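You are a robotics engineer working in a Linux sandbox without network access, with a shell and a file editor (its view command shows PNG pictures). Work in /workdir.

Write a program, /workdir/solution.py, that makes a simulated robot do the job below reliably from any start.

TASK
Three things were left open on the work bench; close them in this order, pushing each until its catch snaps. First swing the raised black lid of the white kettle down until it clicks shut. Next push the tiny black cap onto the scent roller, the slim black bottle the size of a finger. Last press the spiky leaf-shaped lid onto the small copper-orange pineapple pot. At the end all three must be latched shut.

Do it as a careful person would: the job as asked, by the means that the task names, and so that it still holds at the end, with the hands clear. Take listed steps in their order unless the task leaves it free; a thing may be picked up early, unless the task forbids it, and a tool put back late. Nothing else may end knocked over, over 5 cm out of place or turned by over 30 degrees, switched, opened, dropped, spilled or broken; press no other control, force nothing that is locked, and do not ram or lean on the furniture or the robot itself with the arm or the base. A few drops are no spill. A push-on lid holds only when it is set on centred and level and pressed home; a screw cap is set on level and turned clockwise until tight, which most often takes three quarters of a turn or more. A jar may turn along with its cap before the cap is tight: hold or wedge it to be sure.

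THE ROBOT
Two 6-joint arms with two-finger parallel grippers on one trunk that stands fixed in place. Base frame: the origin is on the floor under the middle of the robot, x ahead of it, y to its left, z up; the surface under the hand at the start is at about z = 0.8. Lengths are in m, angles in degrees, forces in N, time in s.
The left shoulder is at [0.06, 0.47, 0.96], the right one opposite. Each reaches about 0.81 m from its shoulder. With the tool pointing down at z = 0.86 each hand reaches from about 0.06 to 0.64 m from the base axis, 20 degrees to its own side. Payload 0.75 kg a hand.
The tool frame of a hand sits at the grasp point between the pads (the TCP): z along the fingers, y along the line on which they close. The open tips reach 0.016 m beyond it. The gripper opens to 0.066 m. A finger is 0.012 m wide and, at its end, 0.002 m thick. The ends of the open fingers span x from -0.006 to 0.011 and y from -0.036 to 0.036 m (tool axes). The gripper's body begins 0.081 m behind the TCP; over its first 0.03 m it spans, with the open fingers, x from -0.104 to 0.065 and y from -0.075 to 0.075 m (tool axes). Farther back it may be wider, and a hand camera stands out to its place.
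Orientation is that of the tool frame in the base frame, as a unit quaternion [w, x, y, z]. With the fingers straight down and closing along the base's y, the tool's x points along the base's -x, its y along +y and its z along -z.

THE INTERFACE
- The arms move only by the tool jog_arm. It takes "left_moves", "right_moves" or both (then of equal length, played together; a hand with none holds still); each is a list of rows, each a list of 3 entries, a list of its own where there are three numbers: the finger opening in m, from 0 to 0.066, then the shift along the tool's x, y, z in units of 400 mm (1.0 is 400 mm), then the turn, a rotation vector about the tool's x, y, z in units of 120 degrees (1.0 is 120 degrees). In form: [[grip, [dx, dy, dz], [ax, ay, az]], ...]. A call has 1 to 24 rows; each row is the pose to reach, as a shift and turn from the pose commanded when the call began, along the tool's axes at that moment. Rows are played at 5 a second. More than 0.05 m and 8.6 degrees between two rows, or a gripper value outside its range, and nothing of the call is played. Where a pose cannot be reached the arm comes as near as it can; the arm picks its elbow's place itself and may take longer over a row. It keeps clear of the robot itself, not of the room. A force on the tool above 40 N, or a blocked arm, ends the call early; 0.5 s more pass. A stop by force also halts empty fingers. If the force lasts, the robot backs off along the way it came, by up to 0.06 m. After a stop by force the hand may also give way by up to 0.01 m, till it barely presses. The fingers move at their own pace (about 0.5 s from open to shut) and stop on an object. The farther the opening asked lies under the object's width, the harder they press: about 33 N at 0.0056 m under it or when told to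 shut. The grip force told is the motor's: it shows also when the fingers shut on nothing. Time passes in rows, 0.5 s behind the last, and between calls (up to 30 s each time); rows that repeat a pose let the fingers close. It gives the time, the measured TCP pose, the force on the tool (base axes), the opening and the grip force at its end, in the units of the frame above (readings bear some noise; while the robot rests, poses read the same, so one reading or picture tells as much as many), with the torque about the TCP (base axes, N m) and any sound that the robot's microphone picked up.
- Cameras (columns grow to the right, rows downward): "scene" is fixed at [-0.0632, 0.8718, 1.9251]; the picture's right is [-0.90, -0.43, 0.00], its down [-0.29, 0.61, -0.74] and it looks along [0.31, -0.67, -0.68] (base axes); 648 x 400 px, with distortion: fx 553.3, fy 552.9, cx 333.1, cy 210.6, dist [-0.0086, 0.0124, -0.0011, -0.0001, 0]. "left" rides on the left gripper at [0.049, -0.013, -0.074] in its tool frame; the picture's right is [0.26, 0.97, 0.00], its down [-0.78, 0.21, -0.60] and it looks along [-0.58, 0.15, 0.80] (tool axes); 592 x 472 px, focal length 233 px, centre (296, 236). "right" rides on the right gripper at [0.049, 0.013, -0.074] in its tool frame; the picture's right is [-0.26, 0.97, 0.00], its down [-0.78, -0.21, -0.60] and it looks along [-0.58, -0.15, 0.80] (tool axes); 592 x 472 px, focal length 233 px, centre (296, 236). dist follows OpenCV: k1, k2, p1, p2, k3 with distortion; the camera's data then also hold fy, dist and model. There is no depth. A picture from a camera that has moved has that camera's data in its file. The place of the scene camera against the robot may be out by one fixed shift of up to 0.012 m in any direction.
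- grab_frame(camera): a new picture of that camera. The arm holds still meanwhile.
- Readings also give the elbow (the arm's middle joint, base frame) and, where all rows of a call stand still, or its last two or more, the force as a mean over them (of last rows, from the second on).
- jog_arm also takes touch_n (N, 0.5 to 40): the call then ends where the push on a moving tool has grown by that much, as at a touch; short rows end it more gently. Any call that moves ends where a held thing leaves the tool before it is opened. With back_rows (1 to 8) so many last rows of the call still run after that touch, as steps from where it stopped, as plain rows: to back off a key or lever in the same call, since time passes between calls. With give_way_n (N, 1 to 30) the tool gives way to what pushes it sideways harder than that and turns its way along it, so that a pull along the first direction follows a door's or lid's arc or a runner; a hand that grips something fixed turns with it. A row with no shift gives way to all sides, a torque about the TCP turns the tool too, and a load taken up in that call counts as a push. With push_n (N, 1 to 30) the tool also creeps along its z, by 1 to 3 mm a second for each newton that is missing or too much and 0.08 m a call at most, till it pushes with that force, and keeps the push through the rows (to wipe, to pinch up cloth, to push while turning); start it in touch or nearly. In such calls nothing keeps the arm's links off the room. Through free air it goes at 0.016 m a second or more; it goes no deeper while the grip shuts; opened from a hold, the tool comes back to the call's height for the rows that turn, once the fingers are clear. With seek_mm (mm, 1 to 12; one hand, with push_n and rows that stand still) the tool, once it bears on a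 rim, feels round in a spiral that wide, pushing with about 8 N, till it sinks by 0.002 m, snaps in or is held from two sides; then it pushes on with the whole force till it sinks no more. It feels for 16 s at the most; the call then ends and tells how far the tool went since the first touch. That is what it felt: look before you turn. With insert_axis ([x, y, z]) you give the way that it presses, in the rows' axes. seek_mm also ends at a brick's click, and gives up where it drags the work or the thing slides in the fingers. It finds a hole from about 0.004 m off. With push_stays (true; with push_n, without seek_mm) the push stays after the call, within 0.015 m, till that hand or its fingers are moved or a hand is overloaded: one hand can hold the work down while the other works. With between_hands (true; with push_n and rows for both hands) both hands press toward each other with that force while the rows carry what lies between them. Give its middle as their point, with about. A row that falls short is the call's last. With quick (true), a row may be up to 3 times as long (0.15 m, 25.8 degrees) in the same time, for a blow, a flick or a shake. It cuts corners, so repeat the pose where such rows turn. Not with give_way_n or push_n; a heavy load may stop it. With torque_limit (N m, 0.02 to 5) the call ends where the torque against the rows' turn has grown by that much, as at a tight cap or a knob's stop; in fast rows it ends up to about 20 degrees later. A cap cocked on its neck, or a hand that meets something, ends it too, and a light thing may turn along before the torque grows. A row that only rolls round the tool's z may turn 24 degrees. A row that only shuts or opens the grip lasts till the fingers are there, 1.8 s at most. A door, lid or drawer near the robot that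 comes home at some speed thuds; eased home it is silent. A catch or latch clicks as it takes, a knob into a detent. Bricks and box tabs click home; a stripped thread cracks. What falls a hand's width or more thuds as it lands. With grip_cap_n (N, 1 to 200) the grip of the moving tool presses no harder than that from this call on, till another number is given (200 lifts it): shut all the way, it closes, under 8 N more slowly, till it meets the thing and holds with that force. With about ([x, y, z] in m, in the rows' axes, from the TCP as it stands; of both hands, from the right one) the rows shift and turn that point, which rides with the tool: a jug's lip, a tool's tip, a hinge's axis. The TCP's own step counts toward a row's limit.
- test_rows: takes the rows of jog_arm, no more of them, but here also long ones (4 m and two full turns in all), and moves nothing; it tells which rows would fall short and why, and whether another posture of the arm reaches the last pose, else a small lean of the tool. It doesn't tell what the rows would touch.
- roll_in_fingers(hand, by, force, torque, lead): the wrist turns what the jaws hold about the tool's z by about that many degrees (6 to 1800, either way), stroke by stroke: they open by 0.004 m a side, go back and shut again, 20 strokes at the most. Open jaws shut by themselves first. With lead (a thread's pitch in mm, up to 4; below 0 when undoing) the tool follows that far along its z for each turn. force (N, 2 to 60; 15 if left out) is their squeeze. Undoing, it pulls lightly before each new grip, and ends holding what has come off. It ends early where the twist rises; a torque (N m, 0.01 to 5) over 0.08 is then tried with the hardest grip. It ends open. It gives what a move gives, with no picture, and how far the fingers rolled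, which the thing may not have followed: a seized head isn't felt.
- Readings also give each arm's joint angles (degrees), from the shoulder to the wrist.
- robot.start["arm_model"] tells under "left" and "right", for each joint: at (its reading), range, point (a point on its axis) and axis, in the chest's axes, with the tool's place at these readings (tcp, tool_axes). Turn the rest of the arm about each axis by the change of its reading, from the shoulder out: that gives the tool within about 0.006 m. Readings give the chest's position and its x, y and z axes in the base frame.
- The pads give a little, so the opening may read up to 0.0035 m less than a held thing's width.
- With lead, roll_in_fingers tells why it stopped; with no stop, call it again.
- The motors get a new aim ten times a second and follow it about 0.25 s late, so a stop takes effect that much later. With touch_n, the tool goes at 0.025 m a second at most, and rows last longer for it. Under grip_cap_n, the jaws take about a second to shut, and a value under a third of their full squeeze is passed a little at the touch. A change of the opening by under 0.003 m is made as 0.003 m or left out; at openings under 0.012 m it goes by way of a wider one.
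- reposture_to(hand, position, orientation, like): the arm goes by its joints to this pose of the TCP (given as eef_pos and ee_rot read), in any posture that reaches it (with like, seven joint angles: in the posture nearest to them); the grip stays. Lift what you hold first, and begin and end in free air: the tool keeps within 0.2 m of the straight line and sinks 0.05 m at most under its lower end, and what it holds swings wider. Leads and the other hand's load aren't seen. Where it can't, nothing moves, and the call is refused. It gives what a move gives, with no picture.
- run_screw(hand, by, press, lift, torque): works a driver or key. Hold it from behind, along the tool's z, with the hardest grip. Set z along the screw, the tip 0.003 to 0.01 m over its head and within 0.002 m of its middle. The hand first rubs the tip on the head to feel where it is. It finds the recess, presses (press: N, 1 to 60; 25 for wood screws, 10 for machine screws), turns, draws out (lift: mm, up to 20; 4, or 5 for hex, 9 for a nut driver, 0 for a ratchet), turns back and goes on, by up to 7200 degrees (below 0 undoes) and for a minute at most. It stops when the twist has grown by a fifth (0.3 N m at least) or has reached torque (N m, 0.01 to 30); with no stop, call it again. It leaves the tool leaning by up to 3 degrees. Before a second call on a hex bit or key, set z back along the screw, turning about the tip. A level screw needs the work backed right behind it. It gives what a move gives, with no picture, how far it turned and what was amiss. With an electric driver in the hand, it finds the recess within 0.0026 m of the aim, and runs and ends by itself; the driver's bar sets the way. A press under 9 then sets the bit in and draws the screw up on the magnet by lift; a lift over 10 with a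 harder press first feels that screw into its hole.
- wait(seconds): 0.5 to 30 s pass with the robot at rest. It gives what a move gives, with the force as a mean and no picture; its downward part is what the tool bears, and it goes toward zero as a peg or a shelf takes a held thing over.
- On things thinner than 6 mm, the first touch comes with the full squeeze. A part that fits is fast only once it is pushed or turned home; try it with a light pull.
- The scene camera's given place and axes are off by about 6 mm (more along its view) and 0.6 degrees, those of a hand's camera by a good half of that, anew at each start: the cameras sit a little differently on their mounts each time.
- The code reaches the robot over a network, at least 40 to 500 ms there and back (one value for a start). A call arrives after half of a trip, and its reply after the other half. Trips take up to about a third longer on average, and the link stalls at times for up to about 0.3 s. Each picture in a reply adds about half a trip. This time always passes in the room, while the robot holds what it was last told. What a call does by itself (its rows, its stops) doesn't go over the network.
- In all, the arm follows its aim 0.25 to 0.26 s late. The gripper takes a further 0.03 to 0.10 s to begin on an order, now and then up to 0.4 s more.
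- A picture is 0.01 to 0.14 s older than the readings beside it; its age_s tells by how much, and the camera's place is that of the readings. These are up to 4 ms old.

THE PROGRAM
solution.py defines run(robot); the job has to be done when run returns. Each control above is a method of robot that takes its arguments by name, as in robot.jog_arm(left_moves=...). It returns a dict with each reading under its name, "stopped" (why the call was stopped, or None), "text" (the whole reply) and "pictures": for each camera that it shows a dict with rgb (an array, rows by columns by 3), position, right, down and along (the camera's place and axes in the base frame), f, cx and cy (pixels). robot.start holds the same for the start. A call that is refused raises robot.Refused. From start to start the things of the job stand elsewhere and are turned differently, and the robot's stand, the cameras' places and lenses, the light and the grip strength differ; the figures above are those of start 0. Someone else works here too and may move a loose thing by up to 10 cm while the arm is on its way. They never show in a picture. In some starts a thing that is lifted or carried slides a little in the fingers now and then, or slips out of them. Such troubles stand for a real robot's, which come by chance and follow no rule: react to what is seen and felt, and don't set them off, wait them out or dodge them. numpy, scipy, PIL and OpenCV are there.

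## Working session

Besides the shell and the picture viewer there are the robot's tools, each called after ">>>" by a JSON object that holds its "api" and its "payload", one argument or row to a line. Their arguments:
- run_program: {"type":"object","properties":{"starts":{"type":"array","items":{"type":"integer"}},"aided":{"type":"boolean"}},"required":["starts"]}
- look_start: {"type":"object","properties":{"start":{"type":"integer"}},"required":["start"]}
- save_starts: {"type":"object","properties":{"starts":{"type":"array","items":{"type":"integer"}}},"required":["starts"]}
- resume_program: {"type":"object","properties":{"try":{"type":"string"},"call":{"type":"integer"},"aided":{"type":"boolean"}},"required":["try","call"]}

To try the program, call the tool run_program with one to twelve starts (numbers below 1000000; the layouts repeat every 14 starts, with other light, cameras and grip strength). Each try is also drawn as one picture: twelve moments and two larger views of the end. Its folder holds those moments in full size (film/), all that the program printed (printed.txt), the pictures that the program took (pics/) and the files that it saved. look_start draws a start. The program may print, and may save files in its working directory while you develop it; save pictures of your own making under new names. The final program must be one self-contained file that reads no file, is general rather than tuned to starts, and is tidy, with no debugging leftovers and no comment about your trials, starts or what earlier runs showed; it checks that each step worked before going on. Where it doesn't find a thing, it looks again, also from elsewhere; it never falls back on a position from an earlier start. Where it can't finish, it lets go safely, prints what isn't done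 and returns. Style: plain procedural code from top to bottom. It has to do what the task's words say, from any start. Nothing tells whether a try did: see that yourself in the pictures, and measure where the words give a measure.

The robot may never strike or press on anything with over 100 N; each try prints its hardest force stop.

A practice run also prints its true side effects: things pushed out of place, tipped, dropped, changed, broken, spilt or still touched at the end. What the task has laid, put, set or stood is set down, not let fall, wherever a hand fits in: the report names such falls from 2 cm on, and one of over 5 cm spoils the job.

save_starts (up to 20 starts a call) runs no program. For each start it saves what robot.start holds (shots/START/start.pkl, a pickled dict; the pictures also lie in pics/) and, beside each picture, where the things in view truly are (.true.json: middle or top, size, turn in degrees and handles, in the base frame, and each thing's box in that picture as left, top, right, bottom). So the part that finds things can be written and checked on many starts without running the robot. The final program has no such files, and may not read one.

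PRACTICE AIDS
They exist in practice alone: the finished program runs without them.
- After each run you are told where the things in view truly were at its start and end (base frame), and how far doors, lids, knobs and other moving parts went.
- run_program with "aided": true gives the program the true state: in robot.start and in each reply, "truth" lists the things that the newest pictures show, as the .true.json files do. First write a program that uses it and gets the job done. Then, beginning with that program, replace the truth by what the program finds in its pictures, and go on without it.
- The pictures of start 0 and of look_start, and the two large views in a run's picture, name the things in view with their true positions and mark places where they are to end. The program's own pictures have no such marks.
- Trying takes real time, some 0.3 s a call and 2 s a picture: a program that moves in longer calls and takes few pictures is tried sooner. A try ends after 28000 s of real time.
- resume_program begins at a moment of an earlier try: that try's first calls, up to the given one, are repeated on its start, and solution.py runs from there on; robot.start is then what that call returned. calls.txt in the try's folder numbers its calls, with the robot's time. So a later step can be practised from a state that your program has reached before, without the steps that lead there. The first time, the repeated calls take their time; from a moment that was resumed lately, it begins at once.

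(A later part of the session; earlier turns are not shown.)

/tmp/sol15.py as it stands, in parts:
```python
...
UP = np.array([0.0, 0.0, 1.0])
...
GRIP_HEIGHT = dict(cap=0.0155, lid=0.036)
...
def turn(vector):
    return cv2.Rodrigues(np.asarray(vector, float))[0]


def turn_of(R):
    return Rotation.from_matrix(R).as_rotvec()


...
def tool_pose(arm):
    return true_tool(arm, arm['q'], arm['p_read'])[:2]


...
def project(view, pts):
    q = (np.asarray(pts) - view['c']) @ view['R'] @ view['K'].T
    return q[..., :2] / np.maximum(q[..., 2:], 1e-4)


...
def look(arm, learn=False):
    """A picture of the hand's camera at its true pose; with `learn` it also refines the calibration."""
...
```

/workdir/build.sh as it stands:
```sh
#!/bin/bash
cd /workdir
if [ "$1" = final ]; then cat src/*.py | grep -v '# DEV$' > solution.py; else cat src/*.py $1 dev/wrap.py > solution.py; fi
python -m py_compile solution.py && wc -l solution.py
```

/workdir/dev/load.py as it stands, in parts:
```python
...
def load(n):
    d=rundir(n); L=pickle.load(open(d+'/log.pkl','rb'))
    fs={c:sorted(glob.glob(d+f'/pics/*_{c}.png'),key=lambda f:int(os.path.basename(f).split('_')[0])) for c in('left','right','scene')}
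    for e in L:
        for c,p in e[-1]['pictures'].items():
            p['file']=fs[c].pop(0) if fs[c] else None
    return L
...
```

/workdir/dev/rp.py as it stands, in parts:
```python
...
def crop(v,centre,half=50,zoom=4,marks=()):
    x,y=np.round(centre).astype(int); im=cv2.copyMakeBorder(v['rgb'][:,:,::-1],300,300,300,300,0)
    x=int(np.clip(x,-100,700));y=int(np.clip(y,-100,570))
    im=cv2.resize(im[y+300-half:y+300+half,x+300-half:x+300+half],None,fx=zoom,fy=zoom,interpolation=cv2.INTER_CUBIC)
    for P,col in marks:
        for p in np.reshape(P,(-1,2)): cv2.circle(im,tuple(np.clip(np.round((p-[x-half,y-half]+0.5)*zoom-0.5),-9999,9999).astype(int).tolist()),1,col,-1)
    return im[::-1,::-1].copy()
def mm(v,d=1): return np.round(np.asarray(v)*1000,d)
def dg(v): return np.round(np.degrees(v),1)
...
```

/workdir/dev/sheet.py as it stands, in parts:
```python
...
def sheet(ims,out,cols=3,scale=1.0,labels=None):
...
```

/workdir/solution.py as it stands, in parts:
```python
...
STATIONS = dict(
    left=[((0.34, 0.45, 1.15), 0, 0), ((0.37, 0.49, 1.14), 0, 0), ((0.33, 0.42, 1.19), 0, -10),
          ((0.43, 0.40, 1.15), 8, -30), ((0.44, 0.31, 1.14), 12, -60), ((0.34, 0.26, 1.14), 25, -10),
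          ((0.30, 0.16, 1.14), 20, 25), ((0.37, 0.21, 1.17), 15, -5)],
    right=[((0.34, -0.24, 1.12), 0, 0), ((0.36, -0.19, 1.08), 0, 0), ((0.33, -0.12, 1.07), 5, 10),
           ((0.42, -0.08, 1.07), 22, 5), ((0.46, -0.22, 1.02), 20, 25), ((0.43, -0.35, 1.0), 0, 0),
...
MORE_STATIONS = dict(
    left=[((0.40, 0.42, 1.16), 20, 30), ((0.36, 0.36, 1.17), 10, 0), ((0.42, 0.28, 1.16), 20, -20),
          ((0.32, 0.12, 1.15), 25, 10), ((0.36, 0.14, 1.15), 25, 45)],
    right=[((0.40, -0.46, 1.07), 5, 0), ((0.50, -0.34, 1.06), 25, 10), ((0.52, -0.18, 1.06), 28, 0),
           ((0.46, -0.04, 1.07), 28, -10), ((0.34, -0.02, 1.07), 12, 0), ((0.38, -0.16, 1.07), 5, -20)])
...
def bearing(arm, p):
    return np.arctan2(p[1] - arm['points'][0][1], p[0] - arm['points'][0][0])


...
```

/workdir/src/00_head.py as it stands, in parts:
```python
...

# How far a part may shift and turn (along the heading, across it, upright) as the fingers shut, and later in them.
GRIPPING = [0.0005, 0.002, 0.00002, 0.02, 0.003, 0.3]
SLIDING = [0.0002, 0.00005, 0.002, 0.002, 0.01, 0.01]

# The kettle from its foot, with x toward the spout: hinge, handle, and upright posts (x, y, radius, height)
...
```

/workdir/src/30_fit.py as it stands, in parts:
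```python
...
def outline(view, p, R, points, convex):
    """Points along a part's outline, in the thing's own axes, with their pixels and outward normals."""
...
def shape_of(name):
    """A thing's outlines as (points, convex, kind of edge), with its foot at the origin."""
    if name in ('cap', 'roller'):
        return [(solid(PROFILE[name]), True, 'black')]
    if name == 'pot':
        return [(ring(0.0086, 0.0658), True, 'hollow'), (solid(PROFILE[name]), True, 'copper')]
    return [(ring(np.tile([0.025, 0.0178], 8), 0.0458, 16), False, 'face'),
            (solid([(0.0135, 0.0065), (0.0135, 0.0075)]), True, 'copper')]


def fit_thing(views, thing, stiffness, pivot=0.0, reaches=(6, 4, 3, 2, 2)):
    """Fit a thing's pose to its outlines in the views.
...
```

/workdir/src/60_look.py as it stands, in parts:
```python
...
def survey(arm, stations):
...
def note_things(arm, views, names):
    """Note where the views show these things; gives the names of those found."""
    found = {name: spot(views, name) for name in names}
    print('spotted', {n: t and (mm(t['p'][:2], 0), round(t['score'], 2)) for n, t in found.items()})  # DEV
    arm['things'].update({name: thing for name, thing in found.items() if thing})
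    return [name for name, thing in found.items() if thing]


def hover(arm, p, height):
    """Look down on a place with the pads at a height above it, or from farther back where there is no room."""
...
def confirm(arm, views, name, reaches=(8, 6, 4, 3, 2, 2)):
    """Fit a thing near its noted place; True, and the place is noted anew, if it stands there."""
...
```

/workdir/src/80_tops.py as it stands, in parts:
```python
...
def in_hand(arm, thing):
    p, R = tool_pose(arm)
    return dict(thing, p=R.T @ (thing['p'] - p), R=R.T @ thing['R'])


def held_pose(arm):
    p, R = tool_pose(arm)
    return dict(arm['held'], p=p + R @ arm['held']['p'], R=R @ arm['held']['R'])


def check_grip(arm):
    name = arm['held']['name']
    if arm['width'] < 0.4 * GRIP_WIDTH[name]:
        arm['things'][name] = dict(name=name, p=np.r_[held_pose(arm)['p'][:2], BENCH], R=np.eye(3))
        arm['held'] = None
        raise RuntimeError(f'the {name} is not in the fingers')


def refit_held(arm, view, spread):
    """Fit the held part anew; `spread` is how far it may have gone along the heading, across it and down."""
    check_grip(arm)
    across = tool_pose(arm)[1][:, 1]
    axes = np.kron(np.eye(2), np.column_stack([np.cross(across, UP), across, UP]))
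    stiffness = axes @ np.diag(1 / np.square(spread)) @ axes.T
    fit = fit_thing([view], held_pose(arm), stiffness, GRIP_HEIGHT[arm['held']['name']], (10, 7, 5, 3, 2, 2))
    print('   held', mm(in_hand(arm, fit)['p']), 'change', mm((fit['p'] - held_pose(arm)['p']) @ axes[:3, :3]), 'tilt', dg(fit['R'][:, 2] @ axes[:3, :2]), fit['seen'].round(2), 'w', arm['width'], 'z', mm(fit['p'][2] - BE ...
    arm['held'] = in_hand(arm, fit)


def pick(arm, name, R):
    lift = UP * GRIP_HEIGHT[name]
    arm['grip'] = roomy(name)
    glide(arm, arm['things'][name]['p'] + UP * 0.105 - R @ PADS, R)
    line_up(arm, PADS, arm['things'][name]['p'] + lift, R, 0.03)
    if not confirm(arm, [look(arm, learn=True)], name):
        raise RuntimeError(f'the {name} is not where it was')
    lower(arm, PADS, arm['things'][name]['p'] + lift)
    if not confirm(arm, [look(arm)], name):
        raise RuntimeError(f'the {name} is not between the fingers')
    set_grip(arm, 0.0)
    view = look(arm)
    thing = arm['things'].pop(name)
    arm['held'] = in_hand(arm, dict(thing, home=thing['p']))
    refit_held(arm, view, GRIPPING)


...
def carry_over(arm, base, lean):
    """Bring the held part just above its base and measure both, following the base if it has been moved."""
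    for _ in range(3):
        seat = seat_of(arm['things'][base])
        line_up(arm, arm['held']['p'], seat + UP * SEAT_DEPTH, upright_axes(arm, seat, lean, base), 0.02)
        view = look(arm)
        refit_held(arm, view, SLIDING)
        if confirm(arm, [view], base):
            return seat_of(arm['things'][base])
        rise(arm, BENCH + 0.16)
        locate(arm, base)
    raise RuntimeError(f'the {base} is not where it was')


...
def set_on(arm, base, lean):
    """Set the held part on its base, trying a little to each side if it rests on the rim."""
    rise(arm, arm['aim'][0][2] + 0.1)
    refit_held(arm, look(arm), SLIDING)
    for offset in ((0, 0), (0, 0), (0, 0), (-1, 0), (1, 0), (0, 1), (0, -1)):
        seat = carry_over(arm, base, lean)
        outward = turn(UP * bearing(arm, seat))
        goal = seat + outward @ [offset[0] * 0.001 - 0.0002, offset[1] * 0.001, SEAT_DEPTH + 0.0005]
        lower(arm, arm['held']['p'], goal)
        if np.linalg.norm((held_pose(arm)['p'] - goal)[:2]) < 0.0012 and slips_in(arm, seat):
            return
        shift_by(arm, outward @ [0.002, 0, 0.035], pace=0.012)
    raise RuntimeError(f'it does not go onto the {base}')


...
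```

View /workdir/v/a.png

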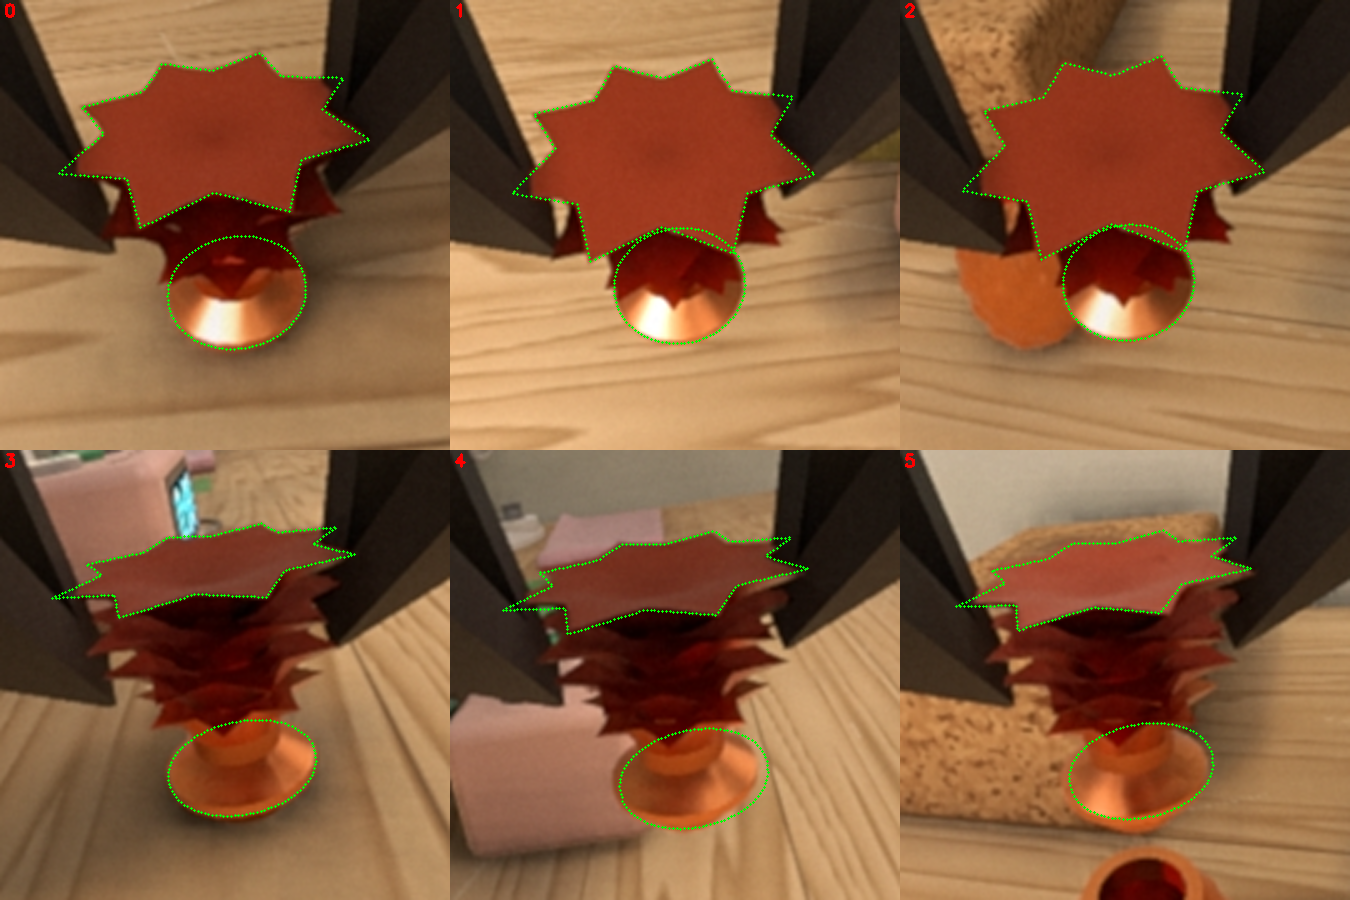

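```bash
cd /workdir/dev; export OMP_NUM_THREADS=1; sed -i 's/(solid(\[(0.0135, 0.0065), (0.0135, 0.0075)\]), True/(solid([(0.0083, 0.0), (0.0135, 0.0065), (0.0135, 0.0075)]), True/' ../src/30_fit.py; cat > h2.py <<'E'
from rp import *
import itertools
ims=[]
for st in (0,2,3,4,7,8,10,11,12):
    H=pickle.load(open(f'/tmp/h15_{st}.pkl','rb'))
    for h in H:
        p,R=h['tool']; name=h['after']['name']
        if name=='cap': continue
        if h['first']: ref=dict(h['after'],p=R.T@(h['after']['p']-p),R=R.T@h['after']['R'])
        t0=dict(ref,p=p+R@ref['p'],R=R@ref['R'])
        across=R[:,1]; axes=np.kron(np.eye(2),np.column_stack([np.cross(across,UP),across,UP]))
        S=axes@np.diag(1/np.square([0.002,0.001,0.004,0.05,0.15,0.1]))@axes.T
        fits=[]; t=time.time()
        for a,dx,dz in itertools.product((0,-0.12,0.12),(0,),(0,-0.004)):
            Rr=turn(across*a)@t0['R']; c=t0['p']+t0['R'][:,2]*GRIP_HEIGHT[name]+axes[:3,:3]@[dx,0,dz]
            fits.append(fit_thing([h['view']],dict(t0,p=c-Rr[:,2]*GRIP_HEIGHT[name],R=Rr),S,GRIP_HEIGHT[name],(8,6,4,3,2,2,2)))
        f=max(fits,key=lambda f:f['seen'].sum())
        tn='roller cap' if name=='cap' else 'pineapple lid'
        print(st,h['i'],name,'F' if h['first'] else ' ','foot',mm((f['p']-t0['p'])@axes[:3,:3]),'rot',dg(turn_of(f['R']@t0['R'].T)@axes[:3,:3]),'seen',f['seen'].round(2),sum(g['seen'].sum()>f['seen'].sum()-0.05 for g in fits),'tilt',dg(np.arccos(f['R'][2,2])),h['truth'][tn]['tilt'])
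        if st==10 and h['i'] in (208,210,226,117,119,122):
            ims.append(crop(h['view'],project(h['view'],p+R@[0.008,0,0.015]),90,2.5,[(outline(h['view'],f['p'],f['R'],pts,cv)[1],(0,255,0)) for pts,cv,_ in shape_of(name)]))
sheet(ims,'../v/a.png',3,1)
E
python h2.py
```

```text
0 114 lid F foot [ 0.2 -0.1 -0.1] rot [-0.1 -0.2 -0.1] seen [0.81 0.26] 6 tilt 0.3 0
0 116 lid   foot [ 0.8 -0.2 -0. ] rot [-0.1 -0.9 -0. ] seen [0.8  0.44] 6 tilt 1.5 1
0 119 lid   foot [ 1.3 -0.2  0.1] rot [-0.1 -1.4  0. ] seen [0.8  0.39] 6 tilt 1.5 1
0 204 lid F foot [-0.2  0.   0.1] rot [-0.  0. -0.] seen [0.82 0.34] 5 tilt 0.7 1
0 206 lid   foot [1.  0.1 0. ] rot [-0.  -1.3  0.1] seen [0.79 0.5 ] 5 tilt 1.5 1
0 209 lid   foot [1.4 0.1 0.4] rot [-0.  -1.6  0.1] seen [0.8  0.47] 5 tilt 1.3 1
2 115 lid F foot [ 0.1 -0.   0. ] rot [-0.  -0.2 -0. ] seen [0.8  0.32] 6 tilt 0.6 1
2 117 lid   foot [ 0.2 -0.  -0. ] rot [ 0.1 -0.2 -0. ] seen [0.78 0.44] 6 tilt 2.6 3
2 120 lid   foot [ 0.8 -0.  -0.2] rot [ 0.1 -0.4 -0.1] seen [0.78 0.37] 6 tilt 0.9 1
3 117 lid F foot [-0.3  0.1  0.2] rot [0.  0.1 0. ] seen [0.82 0.29] 6 tilt 0.5 1
3 119 lid   foot [1.2 0.1 0.3] rot [ 0.2 -1.7  0.1] seen [0.78 0.35] 5 tilt 1.2 1
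3 122 lid   foot [1.6 0.  0. ] rot [ 0.1 -1.9 -0. ] seen [0.8  0.32] 6 tilt 1.2 1
4 117 lid F foot [-0.3  0.1  0.3] rot [ 0.1 -0.1  0. ] seen [0.81 0.36] 6 tilt 1.8 2
4 119 lid   foot [-0.   0.3  0.2] rot [ 0.3 -0.2  0.2] seen [0.8  0.41] 6 tilt 2.9 3
4 122 lid   foot [-0.1  0.4  0.3] rot [ 0.3 -0.1  0.2] seen [0.81 0.38] 6 tilt 0.7 1
4 150 lid   foot [0.2 0.4 0.1] rot [ 0.4 -0.2 -0.3] seen [0.8 0.3] 6 tilt 0.9 1
7 115 lid F foot [-0.3  0.1  0.3] rot [ 0.1 -0.   0.1] seen [0.81 0.32] 6 tilt 0.2 0
7 117 lid   foot [0.4 0.1 0.2] rot [ 0.1 -1.   0. ] seen [0.82 0.45] 6 tilt 1.5 2
7 120 lid   foot [0.9 0.1 0.2] rot [ 0.2 -1.2  0. ] seen [0.83 0.36] 6 tilt 1.1 1
8 124 lid F foot [ 0.3 -0.1 -0.2] rot [-0.1 -0.  -0.1] seen [0.86 0.41] 6 tilt 0.4 1
8 126 lid   foot [ 0.3 -0.  -0.4] rot [ 0.1 -0.  -0.1] seen [0.84 0.48] 6 tilt 2.9 3
8 129 lid   foot [ 0.2  0.1 -0.5] rot [0.1 0.1 0. ] seen [0.86 0.44] 6 tilt 0.9 1
10 117 lid F foot [-0.  0.  0.] rot [0. 0. 0.] seen [0.82 0.3 ] 6 tilt 0.2 0
10 119 lid   foot [ 5.9  0.4 -3.3] rot [ 0.3 -7.6 -1.7] seen [0.86 0.39] 6 tilt 4.9 5
10 122 lid   foot [ 6.   0.5 -3. ] rot [ 0.4 -8.  -1.6] seen [0.85 0.29] 6 tilt 4.5 4
10 208 lid F foot [0.  0.  0.1] rot [ 0.  -0.2  0.1] seen [0.77 0.4 ] 3 tilt 1.0 1
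10 210 lid   foot [ 0.6  1.6 -1.6] rot [ 2.  -1.2 -0.2] seen [0.78 0.74] 4 tilt 2.3 2
10 213 lid   foot [-0.1  1.6 -1. ] rot [ 2.  -1.5 -0.2] seen [0.76 0.43] 4 tilt 2.4 2
10 226 lid   foot [ 0.5  1.5 -1.3] rot [ 1.9 -1.4 -0.3] seen [0.68 0.5 ] 5 tilt 1.8 2
10 239 lid   foot [-0.1  1.8 -1. ] rot [ 2.2 -1.  -0.2] seen [0.74 0.49] 5 tilt 2.1 2
10 253 lid   foot [-0.4  2.  -1.1] rot [ 2.3 -0.7 -0.1] seen [0.78 0.35] 5 tilt 2.2 2
10 265 lid   foot [-0.5  2.2 -0.9] rot [ 2.5 -0.8 -0.1] seen [0.75 0.42] 4 tilt 2.5 2
10 275 lid   foot [-0.4  2.2 -0.8] rot [ 2.6 -0.8 -0.2] seen [0.76 0.42] 4 tilt 2.4 2
10 282 lid   foot [-0.5  1.6 -0.8] rot [ 2.5 -0.8 -0.5] seen [0.76 0.39] 4 tilt 2.2 2
10 335 lid F foot [ 0.4  0.  -0. ] rot [ 0.  -0.2  0.1] seen [0.74 0.42] 3 tilt 0.7 1
10 337 lid   foot [ 0.6 -0.4 -0.1] rot [-0.2 -0.3 -0.2] seen [0.74 0.72] 3 tilt 2.1 2
10 340 lid   foot [ 0.2 -0.3  0.2] rot [-0.3 -0.3  0. ] seen [0.72 0.46] 3 tilt 1.0 1
11 112 lid F foot [-0.5  0.1  0.6] rot [ 0.  -0.   0.1] seen [0.84 0.32] 6 tilt 1.3 1
11 114 lid   foot [-0.3  0.3  0.6] rot [ 0.3 -0.2  0.1] seen [0.86 0.44] 6 tilt 2.7 3
11 117 lid   foot [0.2 0.3 0.5] rot [ 0.2 -0.5  0.1] seen [0.82 0.31] 5 tilt 0.9 1
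12 116 lid F foot [-0.7  0.2  0.8] rot [ 0.1 -0.1  0.1] seen [0.8  0.32] 6 tilt 0.7 1
12 118 lid   foot [-0.5  0.2  0.8] rot [ 0.1 -0.2  0.2] seen [0.78 0.41] 6 tilt 2.4 3
12 121 lid   foot [-0.1  0.2  0.6] rot [ 0.1 -0.5  0. ] seen [0.8  0.37] 6 tilt 0.8 0
```

```bash
cd /workdir; cat > dev/ed.py <<'E'
def sub(f,a,b):
    f='/workdir/src/'+f; s=open(f).read(); assert s.count(a)==1,(f,a,s.count(a)); open(f,'w').write(s.replace(a,b))
def fn(f,name,new):
    """replace a whole top-level function"""
    import re
    f='/workdir/src/'+f; s=open(f).read(); a=s.index('def '+name+'('); m=re.search(r'\n\n\n(def |# -)',s[a:]); b=a+m.start()+1 if m else len(s)
    open(f,'w').write(s[:a]+new.strip('\n')+'\n'+s[b:] if new.strip() else s[:a]+s[b:].lstrip('\n'))
E
cd dev; export OMP_NUM_THREADS=1; python - <<'E'
from ed import *
sub('00_head.py','''# How far a part may shift and turn (along the heading, across it, upright) as the fingers shut, and later in them.
GRIPPING = [0.0005, 0.002, 0.00002, 0.02, 0.003, 0.3]
SLIDING = [0.0002, 0.00005, 0.002, 0.002, 0.01, 0.01]
''','''# How far a part may shift and turn (along the heading, across it, upright): as the fingers shut on it,
# while they hold it fast, and when it slides in them.
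GRIPPING = [0.0005, 0.002, 0.00002, 0.02, 0.003, 0.3]
RESTING = [0.0003, 0.0001, 0.002, 0.003, 0.015, 0.02]
SLIDING = [0.002, 0.001, 0.004, 0.05, 0.15, 0.1]
''')
fn('80_tops.py','refit_held','''
def fit_held(arm, view, spread, tip=0.0, drop=0.0):
    """Fit the held part to a view, starting from its noted pose tipped between the pads and dropped."""
    thing, across = held_pose(arm), tool_pose(arm)[1][:, 1]
    axes = np.kron(np.eye(2), np.column_stack([np.cross(across, UP), across, UP]))
    stiffness = axes @ np.diag(1 / np.square(spread)) @ axes.T
    pivot = GRIP_HEIGHT[thing['name']]
    R = turn(across * tip) @ thing['R']
    guess = dict(thing, p=thing['p'] + (thing['R'] - R)[:, 2] * pivot - UP * drop, R=R)
    return fit_thing([view], guess, stiffness, pivot, (10, 7, 5, 3, 2, 2, 2))


def refit_held(arm, view):
    """Measure anew how the part lies in the fingers."""
    check_grip(arm)
    still = fit_held(arm, view, RESTING)
    slid = max((fit_held(arm, view, SLIDING, tip, drop) for tip in (0, -0.12, 0.12) for drop in (0, 0.004)),
               key=lambda fit: fit['seen'].sum())
    fit = slid if slid['seen'].sum() > still['seen'].sum() + 0.04 else still
    print('   held', 'SLID' if fit is slid else '', mm(in_hand(arm, fit)['p']), 'change', mm(in_hand(arm, fit)['p'] - arm['held']['p']), dg(turn_of(in_hand(arm, fit)['R'] @ arm['held']['R'].T)), 'tilt', dg(np.arccos(fit['R'][2, 2])), still['seen'].round(2), slid['seen'].round(2), 'w', arm['width'])  # DEV
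    arm['held'] = in_hand(arm, fit)
''')
sub('80_tops.py',"    refit_held(arm, view, GRIPPING)\n","    check_grip(arm)\n    arm['held'] = in_hand(arm, fit_held(arm, view, GRIPPING))\n")
s=open('../src/80_tops.py').read().replace("refit_held(arm, view, SLIDING)","refit_held(arm, view)").replace("refit_held(arm, look(arm), SLIDING)","refit_held(arm, look(arm))"); open('../src/80_tops.py','w').write(s)
E
cat > h3.py <<'E'
import rp
from rp import *
import io,contextlib
rng=np.random.default_rng(0)
rp.check_grip=lambda arm:None; rp.tool_pose=lambda arm:arm['tool']
for name in ('cap','lid'):
  for slide in (0,1):
    E=[]
    for st in (0,2,3,4,7,8,11,12):
        for h in pickle.load(open(f'/tmp/h15_{st}.pkl','rb')):
            if h['after']['name']!=name or h['first']: continue
            for k in range(1 if not slide else 3):
                t=h['after']; across=h['tool'][1][:,1]; B=np.column_stack([np.cross(across,UP),across,UP])
                Rr=turn(across*rng.normal()*0.1*slide)@t['R']; t1=dict(t,p=t['p']+(t['R']-Rr)[:,2]*GRIP_HEIGHT[name]+slide*B@[rng.normal()*0.001,0,rng.uniform(0,0.005)],R=Rr)
                arm=dict(tool=h['tool'],width=0); arm['held']=in_hand(arm,t1)
                with contextlib.redirect_stdout(io.StringIO()) as o: refit_held(arm,h['view'])
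                f=held_pose(arm); E.append(np.r_[mm((f['p']-t['p'])@B),dg(turn_of(f['R']@t['R'].T)@B),'SLID' in o.getvalue()])
    E=np.array(E); print(name,slide,len(E),'mean',E.mean(0).round(2),'sd',E.std(0).round(2),'max',abs(E).max(0))
E
python h3.py
```

```text
cap 0 17 mean [ 0.05 -0.01 -0.04  0.   -0.15  0.    0.  ] sd [0.08 0.04 0.07 0.   0.19 0.   0.  ] max [0.2 0.1 0.2 0.  0.5 0.  0. ]
cap 1 51 mean [ 0.05 -0.02  0.04 -0.08 -0.39 -0.13  0.45] sd [0.41 0.08 0.56 0.2  2.15 0.4  0.5 ] max [1.  0.2 1.6 0.9 5.1 1.5 1. ]
lid 0 19 mean [ 0.06  0.04 -0.01  0.04 -0.05  0.02  0.11] sd [0.12 0.07 0.07 0.07 0.07 0.05 0.31] max [0.2 0.3 0.1 0.3 0.2 0.2 1. ]
lid 1 57 mean [ 0.1   0.08 -0.01  0.09 -0.1   0.05  0.72] sd [0.35 0.13 0.21 0.12 0.21 0.09 0.45] max [0.7 0.3 0.5 0.3 0.9 0.2 1. ]
```

```bash
cd /workdir/dev; python - <<'E'
from ed import *
fn('60_look.py','locate','''
def search(arm, name):
    """Look for a thing round the place where it was last seen, then all over the bench."""
    if name in arm['things']:
        p = arm['things'][name]['p']
        aside = turn(UP * bearing(arm, p))[:, 1] * 0.06
        if note_things(arm, [hover(arm, p + aside * side, 0.2) for side in (-1, 1)], [name]):
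            return
    for stations in (MORE_STATIONS['right'], STATIONS['right'][1:]):
        if note_things(arm, survey(arm, stations), [name]):
            return
    raise RuntimeError(f'the {name} is not seen on the bench')


def locate(arm, name):
    """Measure from close by where a thing stands, searching for it if it is not where it was seen."""
    for again in range(3):
        if again or name not in arm['things']:
            search(arm, name)
        if note_things(arm, [hover(arm, arm['things'][name]['p'], 0.16)], [name]):
            views = [hover(arm, arm['things'][name]['p'], 0.115)]
            if note_things(arm, views, [name]) and confirm(arm, views, name):
                return arm['things'][name]
    raise RuntimeError(f'the {name} cannot be made out from close by')
''')
sub('80_tops.py',"        locate(arm, base)\n    raise","        search(arm, base)\n    raise")
E
cd ..; ./build.sh; cp solution.py /tmp/sol16.py
```

```text
1216 solution.py
```

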